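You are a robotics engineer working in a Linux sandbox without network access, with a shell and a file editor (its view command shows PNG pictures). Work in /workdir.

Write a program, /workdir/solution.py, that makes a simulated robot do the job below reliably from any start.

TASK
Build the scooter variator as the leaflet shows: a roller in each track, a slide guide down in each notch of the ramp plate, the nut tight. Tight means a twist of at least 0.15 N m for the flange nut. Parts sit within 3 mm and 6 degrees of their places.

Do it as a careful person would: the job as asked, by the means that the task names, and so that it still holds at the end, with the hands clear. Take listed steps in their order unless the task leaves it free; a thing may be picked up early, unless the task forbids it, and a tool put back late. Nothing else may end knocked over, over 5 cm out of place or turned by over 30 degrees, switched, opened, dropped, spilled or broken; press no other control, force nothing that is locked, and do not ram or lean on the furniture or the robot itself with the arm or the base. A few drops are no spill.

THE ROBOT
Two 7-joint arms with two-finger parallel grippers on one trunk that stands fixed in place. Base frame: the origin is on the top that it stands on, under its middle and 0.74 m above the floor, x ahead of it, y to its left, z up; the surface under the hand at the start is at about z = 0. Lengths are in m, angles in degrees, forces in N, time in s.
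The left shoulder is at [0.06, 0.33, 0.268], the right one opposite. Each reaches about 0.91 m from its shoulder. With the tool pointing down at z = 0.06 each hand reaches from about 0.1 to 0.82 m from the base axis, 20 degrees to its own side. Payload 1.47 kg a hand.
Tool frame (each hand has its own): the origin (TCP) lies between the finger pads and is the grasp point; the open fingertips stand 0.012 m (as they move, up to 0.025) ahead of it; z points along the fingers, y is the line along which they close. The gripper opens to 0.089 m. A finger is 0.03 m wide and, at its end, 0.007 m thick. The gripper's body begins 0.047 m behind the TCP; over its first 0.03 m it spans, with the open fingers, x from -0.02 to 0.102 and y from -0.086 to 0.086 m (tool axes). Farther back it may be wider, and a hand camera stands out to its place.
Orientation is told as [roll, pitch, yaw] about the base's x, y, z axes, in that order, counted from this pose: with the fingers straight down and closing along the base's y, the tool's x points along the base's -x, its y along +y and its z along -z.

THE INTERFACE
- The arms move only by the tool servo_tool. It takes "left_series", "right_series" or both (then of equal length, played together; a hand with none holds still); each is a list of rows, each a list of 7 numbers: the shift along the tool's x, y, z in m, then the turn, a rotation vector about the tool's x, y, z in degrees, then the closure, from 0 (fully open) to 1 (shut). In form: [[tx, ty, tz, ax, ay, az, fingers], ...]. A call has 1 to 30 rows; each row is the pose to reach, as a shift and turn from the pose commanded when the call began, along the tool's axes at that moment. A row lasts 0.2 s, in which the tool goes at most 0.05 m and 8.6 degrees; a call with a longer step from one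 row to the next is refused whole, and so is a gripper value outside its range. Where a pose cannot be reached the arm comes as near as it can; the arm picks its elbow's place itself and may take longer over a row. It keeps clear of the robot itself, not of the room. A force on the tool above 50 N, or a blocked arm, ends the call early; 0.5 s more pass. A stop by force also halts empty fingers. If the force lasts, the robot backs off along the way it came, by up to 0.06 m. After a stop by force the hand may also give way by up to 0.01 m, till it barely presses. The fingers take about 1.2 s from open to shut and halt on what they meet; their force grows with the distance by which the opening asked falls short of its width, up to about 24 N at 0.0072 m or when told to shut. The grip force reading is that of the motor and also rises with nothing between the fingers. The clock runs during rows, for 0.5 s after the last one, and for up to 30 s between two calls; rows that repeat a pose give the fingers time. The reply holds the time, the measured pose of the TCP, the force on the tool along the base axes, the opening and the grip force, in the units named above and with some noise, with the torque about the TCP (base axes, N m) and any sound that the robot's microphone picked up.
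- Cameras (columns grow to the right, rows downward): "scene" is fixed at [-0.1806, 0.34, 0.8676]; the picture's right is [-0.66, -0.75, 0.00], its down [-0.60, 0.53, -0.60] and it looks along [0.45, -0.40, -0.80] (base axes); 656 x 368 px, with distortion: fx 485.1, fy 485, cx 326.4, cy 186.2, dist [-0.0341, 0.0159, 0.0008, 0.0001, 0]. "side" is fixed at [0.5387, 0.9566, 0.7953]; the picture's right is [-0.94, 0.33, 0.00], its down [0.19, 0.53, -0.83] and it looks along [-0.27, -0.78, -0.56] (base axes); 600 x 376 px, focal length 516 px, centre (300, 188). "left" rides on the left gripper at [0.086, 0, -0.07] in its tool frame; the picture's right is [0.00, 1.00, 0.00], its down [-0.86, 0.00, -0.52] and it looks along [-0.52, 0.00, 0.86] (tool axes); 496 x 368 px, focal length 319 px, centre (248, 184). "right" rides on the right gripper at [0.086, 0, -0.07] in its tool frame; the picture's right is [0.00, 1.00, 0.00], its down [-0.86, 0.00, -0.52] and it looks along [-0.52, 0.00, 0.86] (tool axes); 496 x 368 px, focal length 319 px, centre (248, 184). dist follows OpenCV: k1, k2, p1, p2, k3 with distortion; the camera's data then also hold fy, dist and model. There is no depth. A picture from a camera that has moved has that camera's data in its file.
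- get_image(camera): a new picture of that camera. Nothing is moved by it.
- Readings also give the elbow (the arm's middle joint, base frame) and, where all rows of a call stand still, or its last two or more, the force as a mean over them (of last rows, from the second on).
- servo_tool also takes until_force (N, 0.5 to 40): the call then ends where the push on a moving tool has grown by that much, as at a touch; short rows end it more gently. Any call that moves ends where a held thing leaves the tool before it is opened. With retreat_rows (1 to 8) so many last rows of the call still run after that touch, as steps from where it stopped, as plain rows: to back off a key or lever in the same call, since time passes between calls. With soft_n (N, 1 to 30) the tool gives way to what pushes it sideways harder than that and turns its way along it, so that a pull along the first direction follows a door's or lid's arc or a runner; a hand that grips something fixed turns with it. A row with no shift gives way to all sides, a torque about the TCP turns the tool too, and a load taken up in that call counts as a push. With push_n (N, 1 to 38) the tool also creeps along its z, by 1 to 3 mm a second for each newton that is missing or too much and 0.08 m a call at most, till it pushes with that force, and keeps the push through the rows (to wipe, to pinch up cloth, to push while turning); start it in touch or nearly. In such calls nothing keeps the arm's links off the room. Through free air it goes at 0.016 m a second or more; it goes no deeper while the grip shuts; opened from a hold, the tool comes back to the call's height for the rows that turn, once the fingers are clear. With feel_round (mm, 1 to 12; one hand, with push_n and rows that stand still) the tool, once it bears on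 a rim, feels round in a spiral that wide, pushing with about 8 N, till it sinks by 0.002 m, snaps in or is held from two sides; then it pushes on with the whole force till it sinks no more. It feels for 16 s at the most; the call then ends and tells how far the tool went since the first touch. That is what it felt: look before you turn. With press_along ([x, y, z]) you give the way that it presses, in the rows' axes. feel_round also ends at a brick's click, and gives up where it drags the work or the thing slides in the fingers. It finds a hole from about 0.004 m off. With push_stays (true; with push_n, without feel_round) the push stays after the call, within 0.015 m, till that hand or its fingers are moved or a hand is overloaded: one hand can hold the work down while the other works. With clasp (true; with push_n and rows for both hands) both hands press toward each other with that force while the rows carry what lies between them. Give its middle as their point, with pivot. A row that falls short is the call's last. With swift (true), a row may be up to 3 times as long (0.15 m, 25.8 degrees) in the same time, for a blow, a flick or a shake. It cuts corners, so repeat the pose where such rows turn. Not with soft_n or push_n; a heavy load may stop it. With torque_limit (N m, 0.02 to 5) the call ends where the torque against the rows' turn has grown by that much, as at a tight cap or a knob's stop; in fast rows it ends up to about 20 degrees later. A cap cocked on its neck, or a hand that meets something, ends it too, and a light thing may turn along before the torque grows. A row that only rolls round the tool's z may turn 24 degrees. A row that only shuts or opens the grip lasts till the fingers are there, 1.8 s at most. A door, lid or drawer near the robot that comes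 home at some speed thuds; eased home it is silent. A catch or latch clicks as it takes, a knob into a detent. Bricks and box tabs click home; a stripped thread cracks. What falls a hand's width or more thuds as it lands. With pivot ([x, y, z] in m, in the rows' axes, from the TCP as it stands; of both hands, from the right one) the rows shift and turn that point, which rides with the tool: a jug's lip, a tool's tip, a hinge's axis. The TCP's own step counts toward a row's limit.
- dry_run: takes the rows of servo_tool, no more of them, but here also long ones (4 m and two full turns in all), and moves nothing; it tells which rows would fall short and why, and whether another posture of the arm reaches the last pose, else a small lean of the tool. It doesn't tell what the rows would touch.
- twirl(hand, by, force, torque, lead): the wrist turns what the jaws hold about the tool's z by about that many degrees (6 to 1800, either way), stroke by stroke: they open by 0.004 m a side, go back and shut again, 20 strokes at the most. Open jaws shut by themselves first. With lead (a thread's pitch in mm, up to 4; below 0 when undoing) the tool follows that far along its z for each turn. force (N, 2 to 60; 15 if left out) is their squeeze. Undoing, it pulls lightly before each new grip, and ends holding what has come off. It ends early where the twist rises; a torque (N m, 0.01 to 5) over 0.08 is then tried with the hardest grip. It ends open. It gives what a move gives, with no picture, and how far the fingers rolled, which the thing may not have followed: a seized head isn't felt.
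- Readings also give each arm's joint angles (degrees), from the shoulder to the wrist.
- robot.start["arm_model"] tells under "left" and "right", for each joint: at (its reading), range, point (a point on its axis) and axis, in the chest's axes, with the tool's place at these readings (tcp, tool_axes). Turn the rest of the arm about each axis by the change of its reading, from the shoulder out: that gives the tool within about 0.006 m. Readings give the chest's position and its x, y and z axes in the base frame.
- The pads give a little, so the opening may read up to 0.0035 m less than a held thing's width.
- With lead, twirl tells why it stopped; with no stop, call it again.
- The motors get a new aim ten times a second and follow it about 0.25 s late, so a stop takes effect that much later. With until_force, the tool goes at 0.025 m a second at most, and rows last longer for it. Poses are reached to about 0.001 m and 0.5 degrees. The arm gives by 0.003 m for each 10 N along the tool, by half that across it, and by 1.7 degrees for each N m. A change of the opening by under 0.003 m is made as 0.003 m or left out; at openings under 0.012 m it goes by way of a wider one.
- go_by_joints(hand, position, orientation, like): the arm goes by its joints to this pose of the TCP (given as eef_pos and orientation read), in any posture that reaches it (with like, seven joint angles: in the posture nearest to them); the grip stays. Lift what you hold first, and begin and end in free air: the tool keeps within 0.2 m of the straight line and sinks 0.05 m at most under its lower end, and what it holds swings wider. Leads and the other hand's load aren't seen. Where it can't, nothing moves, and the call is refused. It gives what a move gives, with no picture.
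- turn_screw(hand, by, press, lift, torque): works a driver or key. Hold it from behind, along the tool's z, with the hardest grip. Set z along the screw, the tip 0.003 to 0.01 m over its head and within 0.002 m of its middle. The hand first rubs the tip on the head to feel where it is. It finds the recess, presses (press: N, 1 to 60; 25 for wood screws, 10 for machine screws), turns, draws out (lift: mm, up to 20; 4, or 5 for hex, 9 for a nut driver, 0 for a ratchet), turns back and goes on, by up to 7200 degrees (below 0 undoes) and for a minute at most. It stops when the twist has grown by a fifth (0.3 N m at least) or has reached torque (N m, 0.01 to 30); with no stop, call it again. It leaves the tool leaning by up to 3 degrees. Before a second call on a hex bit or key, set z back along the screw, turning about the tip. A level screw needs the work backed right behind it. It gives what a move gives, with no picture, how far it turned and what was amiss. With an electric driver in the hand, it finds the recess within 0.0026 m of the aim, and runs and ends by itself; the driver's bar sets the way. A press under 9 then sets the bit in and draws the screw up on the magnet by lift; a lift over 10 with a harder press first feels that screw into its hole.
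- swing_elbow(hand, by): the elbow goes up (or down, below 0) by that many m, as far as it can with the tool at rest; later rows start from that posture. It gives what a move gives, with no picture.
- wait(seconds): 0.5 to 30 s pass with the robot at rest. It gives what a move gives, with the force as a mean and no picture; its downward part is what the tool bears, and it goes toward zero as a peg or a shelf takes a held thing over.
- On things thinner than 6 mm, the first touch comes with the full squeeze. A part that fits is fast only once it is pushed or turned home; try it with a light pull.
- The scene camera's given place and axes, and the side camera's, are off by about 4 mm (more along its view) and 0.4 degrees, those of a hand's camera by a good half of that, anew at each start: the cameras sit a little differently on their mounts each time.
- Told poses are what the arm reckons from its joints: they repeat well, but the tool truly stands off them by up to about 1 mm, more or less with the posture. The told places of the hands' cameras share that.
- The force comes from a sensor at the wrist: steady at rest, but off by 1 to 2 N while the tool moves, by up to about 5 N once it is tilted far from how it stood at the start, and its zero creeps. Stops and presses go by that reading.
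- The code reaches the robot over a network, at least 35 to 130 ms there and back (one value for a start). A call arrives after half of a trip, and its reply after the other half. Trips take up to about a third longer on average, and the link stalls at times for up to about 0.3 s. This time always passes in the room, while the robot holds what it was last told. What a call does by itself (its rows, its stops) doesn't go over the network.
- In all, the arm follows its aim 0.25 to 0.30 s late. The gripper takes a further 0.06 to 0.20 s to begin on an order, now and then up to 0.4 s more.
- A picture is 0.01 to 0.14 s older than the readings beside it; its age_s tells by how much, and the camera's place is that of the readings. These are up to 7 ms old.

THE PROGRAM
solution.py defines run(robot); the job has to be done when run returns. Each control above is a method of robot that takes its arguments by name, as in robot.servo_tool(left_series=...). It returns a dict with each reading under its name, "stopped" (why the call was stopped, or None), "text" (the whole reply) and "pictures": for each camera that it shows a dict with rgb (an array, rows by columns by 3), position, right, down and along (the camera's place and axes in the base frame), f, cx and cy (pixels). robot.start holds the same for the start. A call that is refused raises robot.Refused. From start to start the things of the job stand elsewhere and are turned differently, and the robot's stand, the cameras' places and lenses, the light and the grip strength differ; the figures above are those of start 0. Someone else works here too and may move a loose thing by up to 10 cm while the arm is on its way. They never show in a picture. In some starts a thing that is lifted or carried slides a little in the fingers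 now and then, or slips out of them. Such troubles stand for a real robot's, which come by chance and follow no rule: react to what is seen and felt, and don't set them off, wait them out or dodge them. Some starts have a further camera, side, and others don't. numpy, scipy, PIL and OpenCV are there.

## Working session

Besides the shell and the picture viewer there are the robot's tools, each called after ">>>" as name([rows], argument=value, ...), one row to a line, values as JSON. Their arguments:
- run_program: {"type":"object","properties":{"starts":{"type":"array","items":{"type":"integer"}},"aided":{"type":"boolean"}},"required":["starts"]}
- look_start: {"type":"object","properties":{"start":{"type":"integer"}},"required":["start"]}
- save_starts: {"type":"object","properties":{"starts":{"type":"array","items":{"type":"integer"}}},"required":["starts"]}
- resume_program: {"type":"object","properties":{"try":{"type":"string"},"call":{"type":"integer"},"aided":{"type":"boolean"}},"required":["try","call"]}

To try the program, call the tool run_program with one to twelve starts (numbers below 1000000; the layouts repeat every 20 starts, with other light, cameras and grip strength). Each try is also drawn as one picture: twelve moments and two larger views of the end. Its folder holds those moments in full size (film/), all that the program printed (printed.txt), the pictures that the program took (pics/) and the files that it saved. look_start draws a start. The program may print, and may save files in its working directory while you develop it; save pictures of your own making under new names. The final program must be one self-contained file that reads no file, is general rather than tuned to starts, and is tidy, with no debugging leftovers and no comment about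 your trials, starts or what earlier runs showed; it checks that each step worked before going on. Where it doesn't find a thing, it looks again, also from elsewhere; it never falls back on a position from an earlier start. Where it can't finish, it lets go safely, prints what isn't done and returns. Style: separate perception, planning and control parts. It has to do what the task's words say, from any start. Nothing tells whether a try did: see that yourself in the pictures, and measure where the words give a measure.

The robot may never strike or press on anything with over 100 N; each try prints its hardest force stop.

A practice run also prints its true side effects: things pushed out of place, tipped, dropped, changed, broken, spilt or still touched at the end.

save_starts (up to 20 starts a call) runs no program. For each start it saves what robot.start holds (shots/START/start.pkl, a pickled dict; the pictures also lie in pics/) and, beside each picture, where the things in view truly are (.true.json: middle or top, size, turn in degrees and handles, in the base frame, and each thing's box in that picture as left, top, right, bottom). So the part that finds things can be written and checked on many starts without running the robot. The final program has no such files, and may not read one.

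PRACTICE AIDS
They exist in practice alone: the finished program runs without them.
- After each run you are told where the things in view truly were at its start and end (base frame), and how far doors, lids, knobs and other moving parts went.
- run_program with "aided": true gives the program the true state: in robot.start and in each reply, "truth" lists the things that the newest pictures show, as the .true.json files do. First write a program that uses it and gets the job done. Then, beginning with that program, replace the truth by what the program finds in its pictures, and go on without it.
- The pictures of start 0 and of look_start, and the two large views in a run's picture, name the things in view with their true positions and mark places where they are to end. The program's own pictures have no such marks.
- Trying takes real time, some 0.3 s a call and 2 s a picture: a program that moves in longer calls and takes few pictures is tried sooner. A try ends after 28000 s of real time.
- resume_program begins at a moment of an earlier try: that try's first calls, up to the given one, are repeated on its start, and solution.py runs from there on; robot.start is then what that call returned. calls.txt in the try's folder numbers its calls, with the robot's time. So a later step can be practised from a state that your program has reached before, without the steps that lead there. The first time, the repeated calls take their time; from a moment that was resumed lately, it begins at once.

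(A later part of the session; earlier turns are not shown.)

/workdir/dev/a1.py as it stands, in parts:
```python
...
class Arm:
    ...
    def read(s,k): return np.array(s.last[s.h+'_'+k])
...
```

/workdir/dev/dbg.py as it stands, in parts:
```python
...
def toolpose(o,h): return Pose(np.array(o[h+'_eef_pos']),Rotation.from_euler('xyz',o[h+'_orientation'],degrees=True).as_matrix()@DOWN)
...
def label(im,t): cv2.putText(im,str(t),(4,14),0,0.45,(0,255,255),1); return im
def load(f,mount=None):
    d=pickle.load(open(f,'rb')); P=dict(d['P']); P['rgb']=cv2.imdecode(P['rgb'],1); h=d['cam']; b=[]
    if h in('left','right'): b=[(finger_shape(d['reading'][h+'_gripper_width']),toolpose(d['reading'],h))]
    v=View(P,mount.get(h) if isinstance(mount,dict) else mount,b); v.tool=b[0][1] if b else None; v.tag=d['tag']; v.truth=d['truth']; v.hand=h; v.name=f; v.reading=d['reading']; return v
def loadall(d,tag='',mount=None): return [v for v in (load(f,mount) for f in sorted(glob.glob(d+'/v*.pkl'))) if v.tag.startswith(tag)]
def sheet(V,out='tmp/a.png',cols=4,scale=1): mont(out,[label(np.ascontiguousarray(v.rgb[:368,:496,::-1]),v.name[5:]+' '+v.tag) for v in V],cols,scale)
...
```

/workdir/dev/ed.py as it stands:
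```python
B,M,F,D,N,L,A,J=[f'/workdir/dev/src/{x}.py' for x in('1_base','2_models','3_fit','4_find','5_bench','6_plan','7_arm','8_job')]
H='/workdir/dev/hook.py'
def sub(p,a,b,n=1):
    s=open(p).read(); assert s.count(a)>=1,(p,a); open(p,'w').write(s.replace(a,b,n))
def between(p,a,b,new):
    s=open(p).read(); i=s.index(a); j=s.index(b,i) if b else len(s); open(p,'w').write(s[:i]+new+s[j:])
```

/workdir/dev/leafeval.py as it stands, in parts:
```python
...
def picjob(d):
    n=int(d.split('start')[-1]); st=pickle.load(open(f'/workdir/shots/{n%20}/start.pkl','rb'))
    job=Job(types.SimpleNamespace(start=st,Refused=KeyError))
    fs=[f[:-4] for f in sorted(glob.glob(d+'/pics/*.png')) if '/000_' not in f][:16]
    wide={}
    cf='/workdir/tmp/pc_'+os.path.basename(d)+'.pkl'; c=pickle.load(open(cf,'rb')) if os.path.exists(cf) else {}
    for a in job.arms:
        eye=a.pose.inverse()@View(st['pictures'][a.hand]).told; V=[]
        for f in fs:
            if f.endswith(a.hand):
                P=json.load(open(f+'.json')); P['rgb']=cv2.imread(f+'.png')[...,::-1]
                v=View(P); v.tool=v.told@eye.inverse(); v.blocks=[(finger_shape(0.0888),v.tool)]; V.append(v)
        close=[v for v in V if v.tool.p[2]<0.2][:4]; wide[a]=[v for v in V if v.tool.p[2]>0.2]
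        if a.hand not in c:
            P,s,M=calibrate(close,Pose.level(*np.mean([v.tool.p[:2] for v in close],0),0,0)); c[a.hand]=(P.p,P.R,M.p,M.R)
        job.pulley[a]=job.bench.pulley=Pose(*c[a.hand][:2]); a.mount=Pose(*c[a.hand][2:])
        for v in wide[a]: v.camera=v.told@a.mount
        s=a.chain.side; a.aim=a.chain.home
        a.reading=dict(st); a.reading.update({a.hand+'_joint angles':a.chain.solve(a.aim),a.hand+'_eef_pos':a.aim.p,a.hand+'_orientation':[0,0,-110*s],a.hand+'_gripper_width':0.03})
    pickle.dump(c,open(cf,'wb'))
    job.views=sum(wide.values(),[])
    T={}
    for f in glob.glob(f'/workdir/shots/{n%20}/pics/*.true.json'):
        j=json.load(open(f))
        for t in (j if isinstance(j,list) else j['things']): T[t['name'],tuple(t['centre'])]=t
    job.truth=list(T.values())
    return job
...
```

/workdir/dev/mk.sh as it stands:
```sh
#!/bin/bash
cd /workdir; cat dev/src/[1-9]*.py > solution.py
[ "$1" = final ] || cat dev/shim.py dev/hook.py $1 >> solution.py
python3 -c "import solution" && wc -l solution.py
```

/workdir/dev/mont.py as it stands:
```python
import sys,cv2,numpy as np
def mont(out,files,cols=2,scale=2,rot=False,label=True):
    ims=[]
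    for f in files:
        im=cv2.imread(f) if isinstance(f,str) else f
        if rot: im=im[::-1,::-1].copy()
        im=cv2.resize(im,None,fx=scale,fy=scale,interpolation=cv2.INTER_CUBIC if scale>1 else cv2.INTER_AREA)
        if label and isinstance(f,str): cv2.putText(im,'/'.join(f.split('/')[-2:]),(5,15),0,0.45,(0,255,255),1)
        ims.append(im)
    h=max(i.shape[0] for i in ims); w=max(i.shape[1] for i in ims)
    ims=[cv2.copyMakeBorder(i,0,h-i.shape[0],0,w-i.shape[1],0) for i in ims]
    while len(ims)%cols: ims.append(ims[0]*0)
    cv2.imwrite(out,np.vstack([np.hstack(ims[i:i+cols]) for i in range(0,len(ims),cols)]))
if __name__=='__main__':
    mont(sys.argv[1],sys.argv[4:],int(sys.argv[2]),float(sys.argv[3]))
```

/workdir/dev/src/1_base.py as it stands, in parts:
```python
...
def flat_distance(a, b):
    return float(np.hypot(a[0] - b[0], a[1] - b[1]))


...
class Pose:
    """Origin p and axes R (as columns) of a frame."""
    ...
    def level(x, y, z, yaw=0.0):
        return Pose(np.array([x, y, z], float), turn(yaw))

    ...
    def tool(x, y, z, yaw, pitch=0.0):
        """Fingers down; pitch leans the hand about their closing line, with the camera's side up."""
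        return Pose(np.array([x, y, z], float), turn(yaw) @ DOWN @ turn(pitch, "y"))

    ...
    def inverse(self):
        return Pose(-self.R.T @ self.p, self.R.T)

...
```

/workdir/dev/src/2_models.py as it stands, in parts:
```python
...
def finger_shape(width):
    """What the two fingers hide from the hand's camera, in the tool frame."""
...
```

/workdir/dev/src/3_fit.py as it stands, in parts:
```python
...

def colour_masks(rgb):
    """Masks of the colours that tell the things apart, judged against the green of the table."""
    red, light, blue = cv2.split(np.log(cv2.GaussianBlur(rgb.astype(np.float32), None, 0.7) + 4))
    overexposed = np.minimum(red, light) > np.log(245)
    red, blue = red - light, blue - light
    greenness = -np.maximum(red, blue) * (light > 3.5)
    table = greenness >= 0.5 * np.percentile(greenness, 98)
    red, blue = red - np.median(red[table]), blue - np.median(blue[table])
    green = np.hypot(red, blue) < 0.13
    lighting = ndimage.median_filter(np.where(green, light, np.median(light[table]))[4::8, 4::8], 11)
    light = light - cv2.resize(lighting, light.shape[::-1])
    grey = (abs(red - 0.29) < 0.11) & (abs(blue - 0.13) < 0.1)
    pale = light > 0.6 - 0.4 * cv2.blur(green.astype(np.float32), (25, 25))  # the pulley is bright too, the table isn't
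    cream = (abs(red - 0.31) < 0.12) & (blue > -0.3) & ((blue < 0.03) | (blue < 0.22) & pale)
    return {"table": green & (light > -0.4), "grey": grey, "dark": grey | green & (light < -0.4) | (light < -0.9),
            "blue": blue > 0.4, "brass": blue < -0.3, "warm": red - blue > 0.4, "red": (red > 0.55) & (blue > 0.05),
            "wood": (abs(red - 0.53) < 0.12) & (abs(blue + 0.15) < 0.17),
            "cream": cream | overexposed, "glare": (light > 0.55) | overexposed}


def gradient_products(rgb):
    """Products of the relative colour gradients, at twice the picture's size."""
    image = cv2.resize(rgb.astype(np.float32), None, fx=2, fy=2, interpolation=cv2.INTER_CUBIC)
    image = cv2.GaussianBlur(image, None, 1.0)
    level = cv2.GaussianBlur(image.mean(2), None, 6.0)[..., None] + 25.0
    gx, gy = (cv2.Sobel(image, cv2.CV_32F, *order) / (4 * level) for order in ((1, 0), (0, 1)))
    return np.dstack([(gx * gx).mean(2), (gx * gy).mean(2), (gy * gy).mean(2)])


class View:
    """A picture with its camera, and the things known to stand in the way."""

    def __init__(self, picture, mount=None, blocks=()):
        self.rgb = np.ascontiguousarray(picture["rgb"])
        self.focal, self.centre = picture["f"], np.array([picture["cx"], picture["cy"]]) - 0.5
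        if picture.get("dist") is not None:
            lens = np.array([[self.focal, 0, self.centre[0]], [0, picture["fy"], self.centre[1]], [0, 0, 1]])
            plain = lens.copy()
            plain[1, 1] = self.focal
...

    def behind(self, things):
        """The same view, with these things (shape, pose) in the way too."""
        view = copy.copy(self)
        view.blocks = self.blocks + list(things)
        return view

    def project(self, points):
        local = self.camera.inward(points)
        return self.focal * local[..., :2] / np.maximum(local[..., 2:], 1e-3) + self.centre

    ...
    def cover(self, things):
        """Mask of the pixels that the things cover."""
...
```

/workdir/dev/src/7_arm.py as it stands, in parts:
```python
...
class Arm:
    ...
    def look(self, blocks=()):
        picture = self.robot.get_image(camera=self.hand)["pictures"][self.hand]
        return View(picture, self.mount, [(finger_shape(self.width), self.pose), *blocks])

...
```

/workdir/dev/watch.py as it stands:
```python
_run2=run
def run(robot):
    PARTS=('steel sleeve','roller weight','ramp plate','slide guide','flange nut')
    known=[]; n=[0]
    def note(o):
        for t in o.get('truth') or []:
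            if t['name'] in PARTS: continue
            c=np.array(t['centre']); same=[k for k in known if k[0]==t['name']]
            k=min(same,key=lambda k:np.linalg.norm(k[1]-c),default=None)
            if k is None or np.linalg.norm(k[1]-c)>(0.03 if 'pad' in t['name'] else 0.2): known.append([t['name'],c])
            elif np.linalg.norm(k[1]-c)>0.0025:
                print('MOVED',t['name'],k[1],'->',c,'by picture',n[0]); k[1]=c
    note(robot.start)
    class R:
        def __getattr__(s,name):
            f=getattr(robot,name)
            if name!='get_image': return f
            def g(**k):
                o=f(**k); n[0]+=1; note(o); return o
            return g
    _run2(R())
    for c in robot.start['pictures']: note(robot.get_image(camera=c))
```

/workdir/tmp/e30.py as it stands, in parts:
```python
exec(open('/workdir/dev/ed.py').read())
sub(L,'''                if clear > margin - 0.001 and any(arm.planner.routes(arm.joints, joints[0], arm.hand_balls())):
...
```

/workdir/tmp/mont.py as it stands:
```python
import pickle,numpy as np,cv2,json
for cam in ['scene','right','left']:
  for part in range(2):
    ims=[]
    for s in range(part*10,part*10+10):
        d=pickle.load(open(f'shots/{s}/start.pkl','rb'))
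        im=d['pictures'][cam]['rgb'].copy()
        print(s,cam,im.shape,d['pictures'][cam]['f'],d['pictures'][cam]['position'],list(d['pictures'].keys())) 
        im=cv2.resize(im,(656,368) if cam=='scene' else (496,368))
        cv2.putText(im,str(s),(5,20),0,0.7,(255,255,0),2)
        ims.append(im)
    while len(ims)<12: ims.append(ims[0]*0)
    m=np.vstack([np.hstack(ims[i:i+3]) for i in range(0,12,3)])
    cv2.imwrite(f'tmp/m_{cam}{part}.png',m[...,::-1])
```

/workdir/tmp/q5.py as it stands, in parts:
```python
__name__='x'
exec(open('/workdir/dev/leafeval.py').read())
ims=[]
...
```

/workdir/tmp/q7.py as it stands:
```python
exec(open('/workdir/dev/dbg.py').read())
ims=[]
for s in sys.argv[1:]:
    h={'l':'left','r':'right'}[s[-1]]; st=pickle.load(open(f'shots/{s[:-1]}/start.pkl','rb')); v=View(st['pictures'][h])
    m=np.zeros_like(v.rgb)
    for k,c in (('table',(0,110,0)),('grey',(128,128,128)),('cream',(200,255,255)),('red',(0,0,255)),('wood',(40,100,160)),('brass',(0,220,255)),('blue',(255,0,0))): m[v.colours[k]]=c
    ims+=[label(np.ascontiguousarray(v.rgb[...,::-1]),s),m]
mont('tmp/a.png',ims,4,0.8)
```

```bash
cd /workdir && cp -r dev/src tmp/src_before_wb && python3 - <<'E'
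exec(open('dev/ed.py').read())
sub(F,'''def colour_masks(rgb):
    """Masks of the colours that tell the things apart, judged against the green of the table."""
    red, light, blue = cv2.split(np.log(cv2.GaussianBlur(rgb.astype(np.float32), None, 0.7) + 4))
''','''def without_cast(rgb, grey):
    """The picture with its weaker channels raised till the pixels in this mask are grey."""
    levels = np.median(rgb[grey], 0) + 4
    return ((rgb + 4.0) * levels.max() / levels - 4).astype(np.float32)


def colour_masks(rgb):
    """Masks of the colours that tell the things apart, judged against the green of the table."""
    red, light, blue = cv2.split(np.log(cv2.GaussianBlur(np.minimum(rgb, 255), None, 0.7) + 4))
''')
sub(F,'cv2.resize(rgb.astype(np.float32), None','cv2.resize(rgb, None')
between(F,'    """A picture with its camera, and','    def behind','''    """A picture from a hand's camera, and the things (shape, pose) known to stand in the way."""

    def __init__(self, picture, mount, fingers):
        rgb = np.ascontiguousarray(picture["rgb"])
        self.focal, self.centre = picture["f"], np.array([picture["cx"], picture["cy"]]) - 0.5
        if picture.get("dist") is not None:
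            lens = np.array([[self.focal, 0, self.centre[0]], [0, picture["fy"], self.centre[1]], [0, 0, 1]])
            plain = lens.copy()
            plain[1, 1] = self.focal
            rgb = cv2.undistort(rgb, lens, np.array(picture["dist"], float), None, plain)
        axes = np.array([picture["right"], picture["down"], picture["along"]], float).T
        self.told = Pose(np.array(picture["position"], float), Rotation.from_matrix(axes).as_matrix())
        self.camera, self.blocks, self.size = self.told @ mount, [fingers], np.array(rgb.shape[1::-1])
        self.rgb = without_cast(rgb, self.cover([fingers]))
        self.colours, self.gradients = colour_masks(self.rgb), gradient_products(self.rgb)

''')
sub(F,'"""The same view, with these things (shape, pose) in the way too."""','"""The same view, with these things in the way too."""')
sub(A,'return View(picture, self.mount, [(finger_shape(self.width), self.pose), *blocks])','return View(picture, self.mount, (finger_shape(self.width), self.pose)).behind(blocks)')
sub('dev/dbg.py',"v=View(P,mount.get(h) if isinstance(mount,dict) else mount,b);","v=View(P,(mount.get(h) if isinstance(mount,dict) else mount) or Pose.level(0,0,0),b[0]); v.rgb=np.clip(v.rgb,0,255).astype(np.uint8);")
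sub('dev/dbg.py',"def loadall","def startview(st,h):\n    v=View(st['pictures'][h],Pose.level(0,0,0),(finger_shape(0.0888),toolpose(st,h))); v.rgb=np.clip(v.rgb,0,255).astype(np.uint8); return v\ndef loadall")
sub('dev/leafeval.py',"View(st['pictures'][a.hand]).told","startview(st,a.hand).told")
sub('dev/leafeval.py',"v=View(P); v.tool=v.told@eye.inverse(); v.blocks=[(finger_shape(0.0888),v.tool)];","tool=Pose(np.array(P['position']),Rotation.from_matrix(np.array([P['right'],P['down'],P['along']]).T).as_matrix())@eye.inverse(); v=View(P,Pose.level(0,0,0),(finger_shape(0.0888),tool)); v.tool=tool; v.rgb=np.clip(v.rgb,0,255).astype(np.uint8);")
sub('tmp/q7.py',"View(st['pictures'][h])","startview(st,h)")
E
python3 tmp/q7.py 340r 386r 413r 304l 354r 212l; dev/mk.sh dev/watch.py
```

```text
1908 solution.py
```

View /workdir/tmp/a.png

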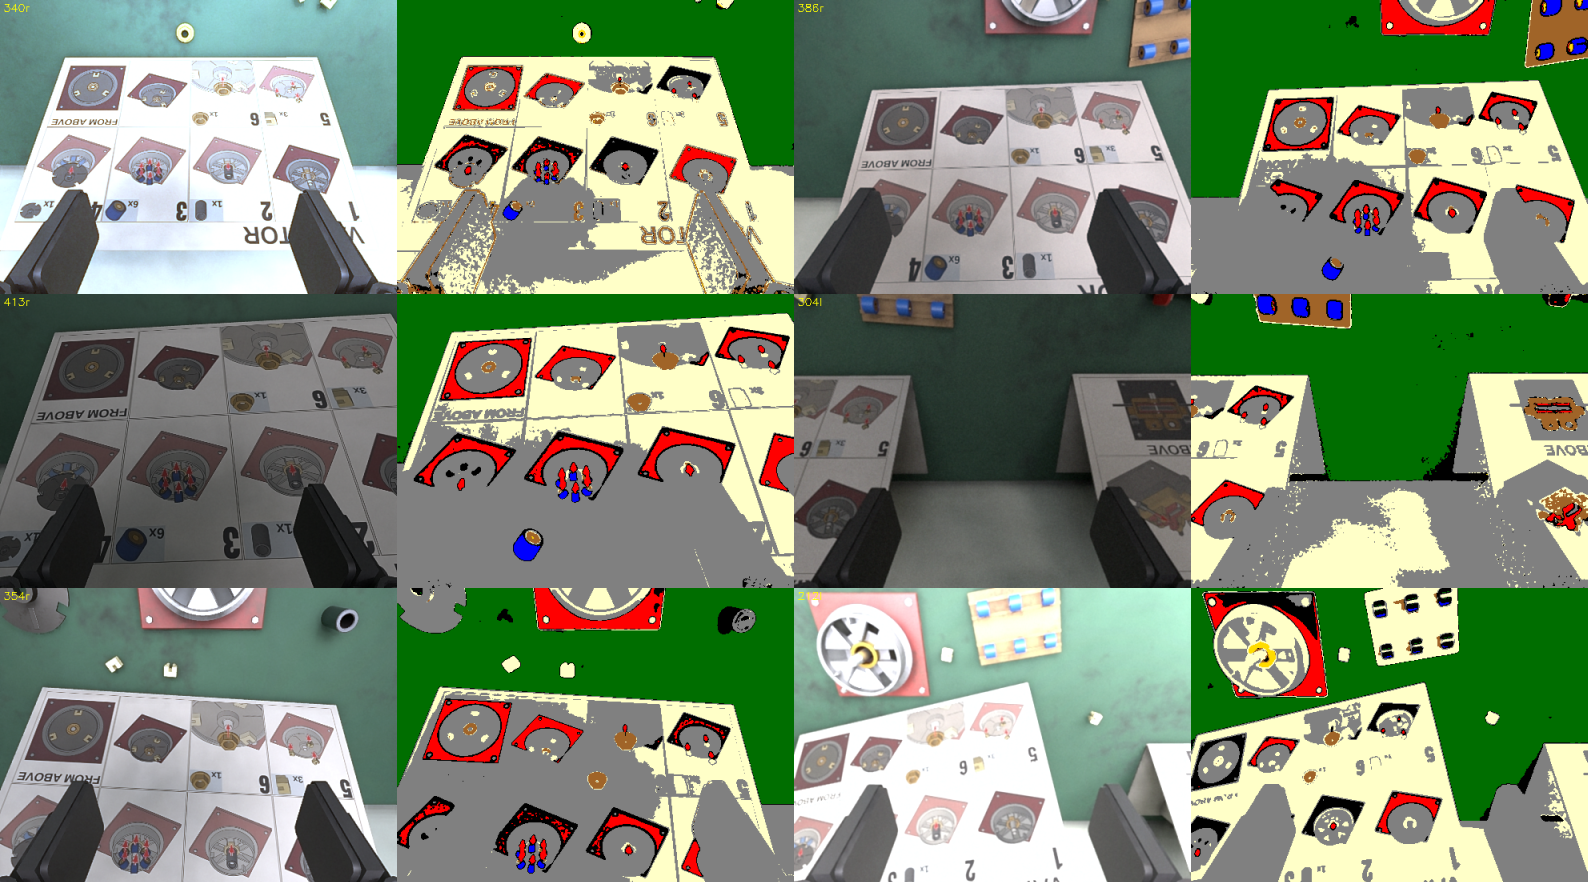

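```bash
cd /workdir && python3 - <<'E'
exec(open('dev/ed.py').read())
between(F,'def without_cast','def colour_masks','''def without_cast(rgb, grey):
    """The picture balanced so that the pixels in this mask are grey; a burnt-out channel stays the brightest."""
    levels = np.median(rgb[grey], 0) + 4
    even = np.maximum((rgb + 4.0) * levels[1] / levels - 4, 0).astype(np.float32)
    return np.where(rgb > 250, even.max(2, keepdims=True), even)


''')
E
dev/mk.sh dev/watch.py
```

```text
1909 solution.py
```

>>> run_program(starts=[340,304,335,413,381,405], aided=true)

```text
start 340: the program ran to its end; ended at 707 s after 363 calls; force stops 0; side effects: none; picture: runs/057_start340/film.png
truly, at the start (base frame, m): steel sleeve middle [0.141, 0.016, 0.021], turned -122.0 degrees; roller weight middle [0.232, 0.224, 0.016], turned 2.0 degrees; roller weight middle [0.234, 0.18, 0.016], turned 2.0 degrees; roller weight middle [0.235, 0.136, 0.016], turned 2.0 degrees; roller weight middle [0.289, 0.226, 0.016], turned -178.0 degrees; roller weight middle [0.291, 0.182, 0.016], turned -178.0 degrees; roller weight middle [0.292, 0.138, 0.016], turned -178.0 degrees; ramp plate middle [0.257, -0.235, 0.007], turned 82.0 degrees; slide guide middle [0.302, -0.117, 0.009], turned 58.0 degrees; slide guide middle [0.379, 0.148, 0.009], turned 114.0 degrees; slide guide middle [0.387, 0.188, 0.009], turned 148.0 degrees; flange nut middle [0.433, -0.025, 0.006], turned -31.0 degrees; leaflet middle [0.566, -0.016, 0.133], turned -90.0 degrees; roller board middle [0.262, 0.181, 0.004], turned -88.0 degrees; new brake pad middle [0.345, 0.556, 0.031], turned -90.0 degrees; pad stand middle [0.345, 0.58, 0.01], turned -90.0 degrees
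truly, at the end (base frame, m): ramp plate middle [0.305, -0.01, 0.057], turned -60.0 degrees; slide guide middle [0.326, -0.046, 0.053], turned -61.0 degrees; slide guide middle [0.326, 0.026, 0.053], turned 60.0 degrees; slide guide middle [0.263, -0.01, 0.053], turned 179.0 degrees; flange nut middle [0.305, -0.01, 0.07], turned 130.0 degrees; new brake pad middle [0.345, 0.556, 0.031], turned -90.0 degrees; roller board middle [0.262, 0.181, 0.004], turned -88.0 degrees; pad stand middle [0.345, 0.58, 0.01], turned -90.0 degrees; new brake pad middle [0.345, 0.604, 0.031], turned 90.0 degrees; pad pin middle [0.225, 0.596, 0.016], turned -88.0 degrees; pin rest middle [0.225, 0.594, 0.007], turned -90.0 degrees
The variator is built and its nut is tight.

start 304: the program ran to its end; ended at 801 s after 415 calls; force stops 0; side effects: none; picture: runs/057_start304/film.png
truly, at the start (base frame, m): steel sleeve middle [0.394, -0.19, 0.021], turned -148.0 degrees; roller weight middle [0.281, 0.17, 0.016], turned -4.0 degrees; roller weight middle [0.278, 0.126, 0.016], turned -4.0 degrees; roller weight middle [0.275, 0.083, 0.016], turned -4.0 degrees; roller weight middle [0.339, 0.166, 0.016], turned 176.0 degrees; roller weight middle [0.336, 0.122, 0.016], turned 176.0 degrees; roller weight middle [0.332, 0.079, 0.016], turned 176.0 degrees; ramp plate middle [0.193, -0.283, 0.007], turned -77.0 degrees; slide guide middle [0.22, 0.005, 0.009], turned 177.0 degrees; slide guide middle [0.176, 0.239, 0.009], turned 0.0 degrees; slide guide middle [0.32, -0.007, 0.009], turned -131.0 degrees; flange nut middle [0.365, -0.1, 0.006], turned 16.0 degrees; leaflet middle [0.526, -0.098, 0.133], turned -90.0 degrees; roller board middle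 [0.307, 0.124, 0.004], turned -94.0 degrees; new brake pad middle [0.295, 0.456, 0.031], turned -90.0 degrees; leaflet middle [0.523, 0.57, 0.133], turned -90.0 degrees
truly, at the end (base frame, m): ramp plate middle [0.255, -0.11, 0.057], turned 60.0 degrees; slide guide middle [0.213, -0.11, 0.053], turned 180.0 degrees; slide guide middle [0.276, -0.074, 0.053], turned 60.0 degrees; slide guide middle [0.276, -0.146, 0.053], turned -60.0 degrees; flange nut middle [0.255, -0.11, 0.07], turned -165.0 degrees; new brake pad middle [0.295, 0.456, 0.031], turned -90.0 degrees; new brake pad middle [0.295, 0.504, 0.031], turned 90.0 degrees; pad stand middle [0.295, 0.48, 0.01], turned -90.0 degrees; pad pin middle [0.175, 0.496, 0.016], turned -88.0 degrees; leaflet middle [0.523, 0.57, 0.133], turned -90.0 degrees; pin rest middle [0.175, 0.494, 0.007], turned -90.0 degrees; roller board middle [0.307, 0.124, 0.004], turned -94.0 degrees; leaflet middle [0.526, -0.098, 0.133], turned -90.0 degrees
Setback: the sleeve isn't where it was seen.
The variator is built and its nut is tight.

start 335: the program ran to its end; ended at 828 s after 452 calls; force stops 0; side effects: none; picture: runs/057_start335/film.png
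truly, at the start (base frame, m): steel sleeve middle [0.235, 0.012, 0.021], turned 3.0 degrees; roller weight middle [0.31, 0.22, 0.016], turned -6.0 degrees; roller weight middle [0.306, 0.176, 0.016], turned -6.0 degrees; roller weight middle [0.301, 0.132, 0.016], turned -6.0 degrees; roller weight middle [0.367, 0.214, 0.016], turned 174.0 degrees; roller weight middle [0.363, 0.17, 0.016], turned 174.0 degrees; roller weight middle [0.358, 0.126, 0.016], turned 174.0 degrees; ramp plate middle [0.253, -0.265, 0.007], turned -156.0 degrees; slide guide middle [0.124, 0.005, 0.009], turned 67.0 degrees; slide guide middle [0.423, 0.097, 0.009], turned 123.0 degrees; slide guide middle [0.418, 0.25, 0.009], turned 81.0 degrees; flange nut middle [0.409, -0.187, 0.006], turned -64.0 degrees; leaflet middle [0.593, -0.041, 0.133], turned -86.0 degrees; roller board middle [0.334, 0.173, 0.004], turned -96.0 degrees
truly, at the end (base frame, m): ramp plate middle [0.355, -0.009, 0.057], turned -60.0 degrees; slide guide middle [0.376, -0.046, 0.053], turned -60.0 degrees; slide guide middle [0.313, -0.01, 0.053], turned 179.0 degrees; slide guide middle [0.376, 0.026, 0.053], turned 60.0 degrees; flange nut middle [0.355, -0.01, 0.07], turned -44.0 degrees; new brake pad middle [0.395, 0.556, 0.031], turned -90.0 degrees; roller board middle [0.334, 0.173, 0.004], turned -96.0 degrees; pad stand middle [0.395, 0.58, 0.01], turned -90.0 degrees
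Setback: the ramp plate slipped out of the fingers.
The variator is built and its nut is tight.

start 413: the program ran to its end; ended at 1101 s after 628 calls; force stops 0; side effects: none; picture: runs/057_start413/film.png
truly, at the start (base frame, m): steel sleeve middle [0.381, 0.208, 0.021], turned -67.0 degrees; roller weight middle [0.245, 0.334, 0.016], turned -6.0 degrees; roller weight middle [0.241, 0.291, 0.016], turned -6.0 degrees; roller weight middle [0.236, 0.247, 0.016], turned -6.0 degrees; roller weight middle [0.302, 0.329, 0.016], turned 174.0 degrees; roller weight middle [0.298, 0.285, 0.016], turned 174.0 degrees; roller weight middle [0.293, 0.241, 0.016], turned 174.0 degrees; ramp plate middle [0.167, -0.001, 0.007], turned 32.0 degrees; slide guide middle [0.561, 0.368, 0.009], turned 132.0 degrees; slide guide middle [0.198, 0.128, 0.009], turned 21.0 degrees; slide guide middle [0.341, 0.381, 0.009], turned 25.0 degrees; flange nut middle [0.345, -0.176, 0.006], turned 30.0 degrees; leaflet middle [0.569, 0.055, 0.133], turned -87.0 degrees; new brake pad middle [0.345, 0.656, 0.031], turned -90.0 degrees; pad stand middle [0.345, 0.68, 0.01], turned -90.0 degrees; new brake pad middle [0.345, 0.704, 0.031], turned 90.0 degrees
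truly, at the end (base frame, m): ramp plate middle [0.305, 0.089, 0.057], turned 60.0 degrees; slide guide middle [0.326, 0.126, 0.053], turned 60.0 degrees; slide guide middle [0.263, 0.09, 0.053], turned -180.0 degrees; slide guide middle [0.326, 0.054, 0.053], turned -60.0 degrees; flange nut middle [0.305, 0.09, 0.07], turned 77.0 degrees; roller board middle [0.269, 0.288, 0.004], turned -96.0 degrees; pad stand middle [0.345, 0.68, 0.01], turned -90.0 degrees
Setback: the slide guide slipped out of the fingers.
Setback: the slide guide isn't where it was seen.
Setback: the slide guide isn't where it was seen.
The variator is built and its nut is tight.

start 381: the program ran to its end; ended at 716 s after 369 calls; force stops 0; side effects: none; picture: runs/057_start381/film.png
truly, at the start (base frame, m): steel sleeve middle [0.447, -0.207, 0.021], turned 37.0 degrees; roller weight middle [0.369, 0.221, 0.016], turned -24.0 degrees; roller weight middle [0.351, 0.181, 0.016], turned -24.0 degrees; roller weight middle [0.333, 0.141, 0.016], turned -24.0 degrees; roller weight middle [0.421, 0.198, 0.016], turned 156.0 degrees; roller weight middle [0.404, 0.158, 0.016], turned 156.0 degrees; roller weight middle [0.386, 0.118, 0.016], turned 156.0 degrees; ramp plate middle [0.156, -0.213, 0.007], turned 98.0 degrees; slide guide middle [0.165, -0.006, 0.009], turned 159.0 degrees; slide guide middle [0.244, -0.064, 0.009], turned 30.0 degrees; slide guide middle [0.21, 0.08, 0.009], turned 149.0 degrees; flange nut middle [0.458, -0.04, 0.006], turned -50.0 degrees; leaflet middle [0.596, -0.14, 0.133], turned -90.0 degrees; roller board middle [0.377, 0.169, 0.004], turned -114.0 degrees
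truly, at the end (base frame, m): ramp plate middle [0.355, -0.06, 0.057], turned -180.0 degrees; slide guide middle [0.313, -0.06, 0.054], turned -180.0 degrees; slide guide middle [0.376, -0.024, 0.053], turned 62.0 degrees; slide guide middle [0.376, -0.096, 0.053], turned -60.0 degrees; flange nut middle [0.355, -0.06, 0.07], turned -173.0 degrees; roller board middle [0.377, 0.169, 0.004], turned -114.0 degrees; leaflet middle [0.596, -0.14, 0.133], turned -90.0 degrees
The variator is built and its nut is tight.

start 405: the program ran to its end; ended at 729 s after 376 calls; force stops 0; side effects: none; picture: runs/057_start405/film.png
truly, at the start (base frame, m): steel sleeve middle [0.385, -0.2, 0.021], turned 53.0 degrees; roller weight middle [0.182, 0.182, 0.016], turned -13.0 degrees; roller weight middle [0.172, 0.139, 0.016], turned -13.0 degrees; roller weight middle [0.162, 0.096, 0.016], turned -13.0 degrees; roller weight middle [0.238, 0.169, 0.016], turned 167.0 degrees; roller weight middle [0.228, 0.126, 0.016], turned 167.0 degrees; roller weight middle [0.218, 0.083, 0.016], turned 167.0 degrees; ramp plate middle [0.255, -0.226, 0.007], turned 113.0 degrees; slide guide middle [0.501, 0.062, 0.009], turned 45.0 degrees; slide guide middle [0.402, 0.107, 0.009], turned 148.0 degrees; slide guide middle [0.492, 0.25, 0.009], turned 158.0 degrees; flange nut middle [0.157, -0.054, 0.006], turned 164.0 degrees; roller board middle [0.2, 0.132, 0.004], turned -103.0 degrees; leaflet middle [0.624, -0.01, 0.133], turned -90.0 degrees
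truly, at the end (base frame, m): ramp plate middle [0.356, -0.01, 0.057], turned 179.0 degrees; slide guide middle [0.376, 0.026, 0.053], turned 60.0 degrees; slide guide middle [0.313, -0.01, 0.053], turned 180.0 degrees; slide guide middle [0.376, -0.046, 0.053], turned -61.0 degrees; flange nut middle [0.355, -0.01, 0.07], turned 131.0 degrees; new brake pad middle [0.395, 0.556, 0.031], turned -90.0 degrees; pad stand middle [0.395, 0.58, 0.01], turned -90.0 degrees; new brake pad middle [0.395, 0.604, 0.031], turned 90.0 degrees; roller board middle [0.2, 0.132, 0.004], turned -103.0 degrees
The variator is built and its nut is tight.
```

```bash
cd /workdir && python3 dev/rep.py 050 | cut -c1-400
```

```text
(no output)
```

```bash
cd /workdir && python3 dev/rep.py 057 | cut -c1-300;  grep -n -E "PRINT|locate slide|settle slide|loose|stray|# turn" runs/057_start413/log.txt | cut -c1-230 | tail -42
```

```text
057_start304 cal 0.42 0.59 0.55 | loc sle0.05 rol0.50 pla0.60 gui0.61 nut0.56 | held sle1:0.44/0.8 rol6:0.54/2.1 pla1:0.67/0.8 gui3:0.40/0.4 nut1:0.55/0.8 | seat sle0.09/1.0 rol0.39/1.0 pla0.45/0.4 gui0.50/0.5 nut0.58/0.2 | flips 2 F 7
     56:the sleeve isn't where it was seen.
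057_start335 cal 0.37 0.53 0.61 | loc sle0.56 rol0.46 pla0.64 gui0.46 nut0.61 | held sle1:0.70/0.2 rol6:0.41/1.5 pla1:0.76/0.5 gui3:0.40/0.5 nut1:0.75/0.2 | seat sle0.19/1.1 rol0.33/1.5 pla0.12/1.8 gui0.48/0.5 nut0.69/0.1 | flips 3 F 5
     372:the ramp plate slipped out of the fingers.
057_start340 cal 0.4 0.6 0.61 | loc sle0.55 rol0.58 pla0.71 gui0.59 nut0.75 | held sle1:0.58/0.1 rol6:0.52/1.0 pla1:0.75/0.3 gui3:0.53/0.8 nut1:0.73/1.0 | seat sle0.19/1.0 rol0.38/1.3 pla0.55/0.6 gui0.45/0.8 nut0.64/0.3 | flips 1 F 5
057_start381 cal 0.42 0.52 0.62 | loc sle0.63 rol0.46 pla0.79 gui0.62 nut0.36 | held sle1:0.60/0.2 rol6:0.34/4.2 pla1:0.79/2.9 gui3:0.41/0.7 nut1:0.74/0.1 | seat sle0.23/0.5 rol0.35/2.3 pla0.57/0.5 gui0.40/0.9 nut0.66/0.3 | flips 1 F 13
057_start405 cal 0.39 0.56 0.58 | loc sle0.52 rol0.51 pla0.70 gui0.66 nut0.57 | held sle1:0.57/0.3 rol6:0.45/2.6 pla1:0.66/0.3 gui3:0.36/0.5 nut1:0.67/0.4 | seat sle0.19/0.7 rol0.38/0.9 pla0.49/0.7 gui0.50/0.6 nut0.58/0.0 | flips 1 F 8
057_start413 cal 0.48 0.58 0.62 | loc sle0.53 rol0.55 pla0.74 gui0.12 nut0.61 | held sle2:0.58/1.0 rol6:0.45/1.1 pla1:0.76/0.5 gui3:0.37/0.7 nut1:0.76/0.6 | seat sle0.20/0.2 rol0.41/1.2 pla0.52/0.7 gui0.08/2.7 nut0.74/0.3 | flips 5 F 6
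     544:the slide guide slipped out of the fingers. 620:the slide guide isn't where it was seen. 759:the slide guide isn't where it was seen.
525:   # locate slide guide [342.2, 381.9, 8.5] [0.0, 0.0, 25.4] 0.63
526:   # settle slide guide 0.62
531:   # locate slide guide [342.3, 381.7, 8.5] [-0.7, -1.4, 25.6] 0.66
532:   # settle slide guide 0.48
544:   # PRINT Setback: the slide guide slipped out of the fingers.
573:   # loose [('flange', [345, -177, 6], 0.53), ('slide ', [354, 389, 7], 0.56), ('slide ', [198, 127, 9], 0.54)]
578:   # locate slide guide [353.7, 388.2, 6.5] [-19.5, 88.5, 19.5] 0.69
579:   # settle slide guide 0.68
582:   # locate slide guide [353.6, 388.0, 6.1] [-20.0, 89.0, 19.3] 0.62
583:   # settle slide guide 0.53
584:   # turn ('left', '[362.6, 392.1, 31.5] [164.5, 35.4, -43.5]', np.float64(0.016), 0.006, 78)
614:   # locate slide guide [423.3, 390.1, 8.5] [0.0, 0.0, 6.7] 0.14
615:   # settle slide guide 0.13
618:   # locate slide guide [429.2, 390.4, 8.5] [0.0, 0.0, 152.4] 0.12
619:   # settle slide guide 0.12
620:   # PRINT Setback: the slide guide isn't where it was seen.
669:   # loose [('flange', [344, -177, 6], 0.59), ('slide ', [197, 127, 9], 0.49), ('slide ', [426, 382, 8], 0.47)]
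673:   # locate slide guide [198.3, 127.4, 8.5] [0.0, 0.0, 21.4] 0.78
674:   # settle slide guide 0.72
679:   # locate slide guide [198.3, 127.3, 8.8] [-0.6, -0.5, 21.1] 0.8
680:   # settle slide guide 0.8
716:   # locate slide guide [424.5, 380.7, 6.5] [65.8, -71.5, 65.8] 0.59
717:   # settle slide guide 0.6
720:   # locate slide guide [424.4, 380.8, 6.3] [65.7, -70.1, 66.4] 0.59
721:   # settle slide guide 0.59
722:   # turn ('left', '[423.7, 371.3, 31.3] [-104.1, 111.1, 31.6]', np.float64(0.0161), 0.006, 89)
753:   # locate slide guide [425.7, 363.9, 6.5] [12.8, 89.3, -12.8] 0.29
754:   # settle slide guide 0.29
757:   # locate slide guide [421.8, 364.6, 6.5] [69.3, 69.2, -69.3] 0.29
758:   # settle slide guide 0.26
759:   # PRINT Setback: the slide guide isn't where it was seen.
788:   # loose [('flange', [345, -177, 6], 0.55), ('slide ', [426, 364, 7], 0.44)]
793:   # locate slide guide [424.2, 364.1, 8.5] [-0.0, -0.0, -92.1] 0.53
794:   # settle slide guide 0.51
799:   # locate slide guide [424.5, 362.7, 7.3] [52.1, -57.4, 74.3] 0.64
800:   # settle slide guide 0.62
801:   # turn ('left', '[423.5, 350.5, 31.3] [-107.5, 116.1, 25.8]', np.float64(0.0162), 0.006, 71)
833:   # locate slide guide [425.3, 374.8, 8.5] [0.0, 0.0, 85.5] 0.76
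834:   # settle slide guide 0.76
839:   # locate slide guide [425.2, 374.7, 9.1] [-1.2, -0.4, 85.3] 0.77
840:   # settle slide guide 0.82
927:   # PRINT The variator is built and its nut is tight.
```

```bash
cd /workdir && sed -n '585,613p;723,752p' runs/057_start413/log.txt | grep -v "# off" | cut -c1-170; cat > tmp/q3.py <<'E'
exec(open('/workdir/dev/dbg.py').read())
d='/workdir/runs/057_start413'
L=open(d+'/log.txt').read().splitlines()
ims=[]
for l in L[575:616]+L[716:756]+L[796:834]:
    if m:=re.match(r'\d+ picture (\d+)',l):
        v=load(d+f'/v{int(m[1]):03d}.pkl'); t=min((t for t in v.truth if t['name']=='slide guide'),key=lambda t:flat_distance(t['centre'],v.tool.p)); print(m[1],t['centre'],t['yaw'],t['tilt'])
        u=v.project(np.array(t['centre'])).astype(int); c=np.pad(v.rgb,((50,50),(50,50),(0,0)))[u[1]:u[1]+100,u[0]:u[0]+100,::-1]
        ims.append(label(cv2.resize(np.ascontiguousarray(c),(300,300),interpolation=cv2.INTER_CUBIC),m[1]))
mont('tmp/a.png',ims,4,1)
E
python3 tmp/q3.py
```

```text
396 t=562.6 go_by l [0.3631, 0.3926, 0.1194] [0.2, -29.6, -155.8] F[0.1, 0.8, -0.9] w=0.0283 J[-12, 3, -3, 132, 5, 74, 6]   
397 t=563.4 servo l [0.3631, 0.3921, 0.1192] [0.1, -29.7, -156.0] F[-0.6, 0.6, -1.1] w=0.0283 J[-12, 3, -3, 132, 5, 74, 6]   
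398 t=566.5 servo l [0.3625, 0.392, 0.0618] [0.1, -29.7, -156.0] F[-0.4, 0.9, -1.0] w=0.0283 J[-12, 10, -3, 135, 6, 65, 5] {'until_force': 8}  
399 t=567.4 servo l [0.3626, 0.3921, 0.0485] [0.1, -29.7, -156.0] F[-0.2, 0.8, -0.9] w=0.0283 J[-12, 12, -3, 135, 6, 63, 5]   
400 t=568.9 servo l [0.3628, 0.3924, 0.0318] [0.1, -29.7, -156.0] F[-0.2, 0.8, -1.3] w=0.0283 J[-12, 14, -3, 135, 6, 60, 5] {'until_force': 6}  
401 t=570.2 servo l [0.3627, 0.3924, 0.0318] [0.1, -29.7, -156.0] F[-0.1, 0.9, -1.0] w=0.0163 J[-12, 14, -3, 135, 6, 60, 5]   
402 picture 92 left take slide guide
   # grip slide guide [ 4.   0.  27.3] d[-1.3, 0.3, 0.0] r[-0.0, 0.0, -0.0] 0.67
403 t=572.0 servo l [0.3627, 0.3922, 0.0514] [0.1, -29.7, -156.0] F[-0.3, 0.8, -1.2] w=0.0163 J[-12, 11, -3, 135, 6, 63, 5] {'until_force': 15}  
404 t=573.4 servo l [0.3626, 0.3919, 0.1193] [0.1, -29.7, -156.0] F[-0.4, 1.0, -1.3] w=0.0163 J[-12, 3, -3, 132, 5, 74, 6]   
405 t=576.0 go_by l [0.3544, 0.4034, 0.1079] [-25.2, -17.1, -134.7] F[-0.4, 0.5, -1.3] w=0.0163 J[-7, 2, 0, 135, -10, 71, 40]   
406 t=577.4 go_by l [0.3654, 0.4111, 0.1052] [-34.1, 7.0, -125.1] F[-0.5, 0.7, -1.2] w=0.0163 J[-2, 2, 3, 138, -26, 68, 74]   
407 t=578.8 go_by l [0.3911, 0.4042, 0.1083] [-27.5, 32.1, -116.7] F[-0.8, 0.7, -0.9] w=0.0163 J[2, 1, 7, 142, -41, 65, 107]   
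408 t=580.2 go_by l [0.4228, 0.3782, 0.1129] [0.0, 48.2, -95.8] F[-0.8, 0.6, -0.8] w=0.0163 J[7, 1, 10, 145, -56, 62, 141]   
409 t=581.6 servo l [0.4228, 0.3779, 0.049] [-0.1, 48.1, -95.9] F[-0.7, 0.8, -0.7] w=0.0163 J[7, 12, 9, 144, -63, 58, 152]   
410 t=583.2 servo l [0.4231, 0.3782, 0.0292] [-0.1, 48.1, -95.9] F[-0.8, 0.7, -0.6] w=0.0163 J[7, 16, 8, 143, -66, 57, 155] {'until_force': 4}  
411 t=584.2 servo l [0.423, 0.3782, 0.0292] [-0.1, 48.1, -95.9] F[-0.7, 0.8, -0.6] w=0.0264 J[7, 16, 8, 143, -66, 57, 155]   
412 t=585.7 servo l [0.4222, 0.3779, 0.1355] [-0.1, 48.1, -95.9] F[-0.8, 0.8, -0.9] w=0.0264 J[7, -3, 10, 145, -54, 64, 137]   
413 t=587.7 go_by l [0.4256, 0.3999, 0.1151] [0.1, 0.2, -30.1] F[-0.9, 0.6, -1.2] w=0.0264 J[-10, -8, 0, 146, 0, 42, 139]   
414 t=588.5 servo l [0.4256, 0.3998, 0.1153] [0.1, 0.2, -30.1] F[-0.7, 0.7, -0.9] w=0.0264 J[-10, -8, 0, 146, 0, 42, 140]   
415 picture 93 left examine slide guide
493 t=725.5 go_by l [0.4237, 0.3714, 0.1188] [0.0, -33.8, 86.1] F[-1.2, 0.4, -0.4] w=0.0283 J[-1, -6, 11, 146, -43, 52, -53]   
494 t=726.3 servo l [0.4235, 0.3714, 0.1188] [-0.1, -33.8, 86.3] F[-0.8, 0.4, -0.6] w=0.0283 J[-1, -6, 11, 146, -43, 52, -53]   
495 t=729.3 servo l [0.4238, 0.3708, 0.0622] [0.0, -33.8, 86.3] F[-0.9, 0.3, -0.2] w=0.0283 J[-2, 4, 10, 146, -51, 46, -43] {'until_force': 8}  
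496 t=730.3 servo l [0.4236, 0.371, 0.0489] [-0.1, -33.8, 86.3] F[-0.9, 0.3, -0.4] w=0.0283 J[-2, 6, 10, 146, -54, 45, -41]   
497 t=731.8 servo l [0.4233, 0.3716, 0.0305] [0.0, -33.8, 86.3] F[-0.8, 0.4, -0.6] w=0.0283 J[-8, 10, 16, 145, -58, 44, -36] {'until_force': 6}  
498 t=733.2 servo l [0.4236, 0.3713, 0.0316] [-0.1, -33.8, 86.3] F[-0.9, 0.4, 0.5] w=0.0161 J[-8, 10, 16, 146, -58, 44, -37]   
499 picture 124 left take slide guide
   # grip slide guide [ 6.2  0.  26.3] d[-0.7, -0.0, 0.0] r[0.0, -0.0, -0.0] 0.68
500 t=734.9 servo l [0.4234, 0.3711, 0.0508] [0.0, -33.8, 86.3] F[-0.9, 0.2, -0.9] w=0.0161 J[-8, 6, 17, 146, -54, 46, -40] {'until_force': 15}  
501 t=736.3 servo l [0.4236, 0.371, 0.1184] [-0.1, -33.8, 86.3] F[-1.0, 0.6, -0.9] w=0.0161 J[-7, -6, 17, 146, -42, 52, -54]   
502 t=738.5 go_by l [0.3876, 0.3975, 0.0962] [17.1, -20.9, 85.5] F[-0.8, 0.2, -1.0] w=0.0161 J[-11, -1, 12, 142, -25, 58, -74]   
503 t=739.7 go_by l [0.3617, 0.399, 0.0827] [27.1, -2.5, 89.0] F[-0.7, 0.9, -0.7] w=0.0161 J[-16, 5, 7, 137, -8, 65, -94]   
504 t=740.9 go_by l [0.3573, 0.3878, 0.0796] [29.7, 18.4, 94.5] F[-0.8, 0.9, -0.7] w=0.0161 J[-14, 10, -4, 132, 10, 72, -114]   
505 t=742.0 go_by l [0.3814, 0.3827, 0.0883] [23.4, 39.3, 96.7] F[-0.7, 0.7, -0.6] w=0.0161 J[-17, 15, -10, 128, 27, 78, -134]   
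506 t=743.2 go_by l [0.4272, 0.3999, 0.106] [-0.4, 55.3, 86.0] F[-0.4, 0.7, -0.7] w=0.0161 J[-17, 20, -18, 123, 45, 85, -155]   
507 t=744.4 servo l [0.4269, 0.3998, 0.0471] [-0.2, 55.2, 86.1] F[-0.7, 0.7, -0.7] w=0.0161 J[-18, 29, -17, 122, 48, 81, -160]   
508 t=745.9 servo l [0.4267, 0.3996, 0.0276] [-0.2, 55.2, 86.1] F[-0.7, 0.7, -0.7] w=0.0161 J[-19, 32, -16, 122, 49, 79, -162] {'until_force': 4}  
509 t=746.9 servo l [0.4267, 0.3996, 0.0276] [-0.2, 55.2, 86.1] F[-0.6, 0.7, -0.7] w=0.0264 J[-19, 32, -16, 122, 49, 79, -162]   
510 t=748.5 servo l [0.4263, 0.3993, 0.1355] [-0.2, 55.1, 86.2] F[-0.6, 0.6, -0.9] w=0.0264 J[-19, 16, -18, 123, 43, 88, -152]   
511 t=750.3 go_by l [0.4248, 0.3742, 0.1151] [0.1, 0.1, 29.9] F[-0.6, 0.6, -0.5] w=0.0264 J[-2, -9, -5, 147, -1, 42, -156]   
512 t=751.0 servo l [0.4249, 0.3746, 0.1153] [0.0, 0.1, 30.0] F[-0.6, 0.6, -0.6] w=0.0264 J[-2, -9, -6, 147, -1, 42, -156]   
513 picture 125 left examine slide guide
90 [0.353, 0.388, 0.007] -154.0 90
91 [0.353, 0.388, 0.007] -154.0 90
92 [0.352, 0.388, 0.007] -68.0 90
93 [0.423, 0.38, 0.007] 85.0 90
123 [0.423, 0.38, 0.007] 85.0 90
124 [0.423, 0.38, 0.007] -21.0 90
125 [0.423, 0.362, 0.006] 86.0 69
126 [0.423, 0.362, 0.006] 86.0 69
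140 [0.423, 0.362, 0.006] 86.0 69
141 [0.423, 0.362, 0.006] 85.0 69
142 [0.424, 0.375, 0.009] 86.0 0
```

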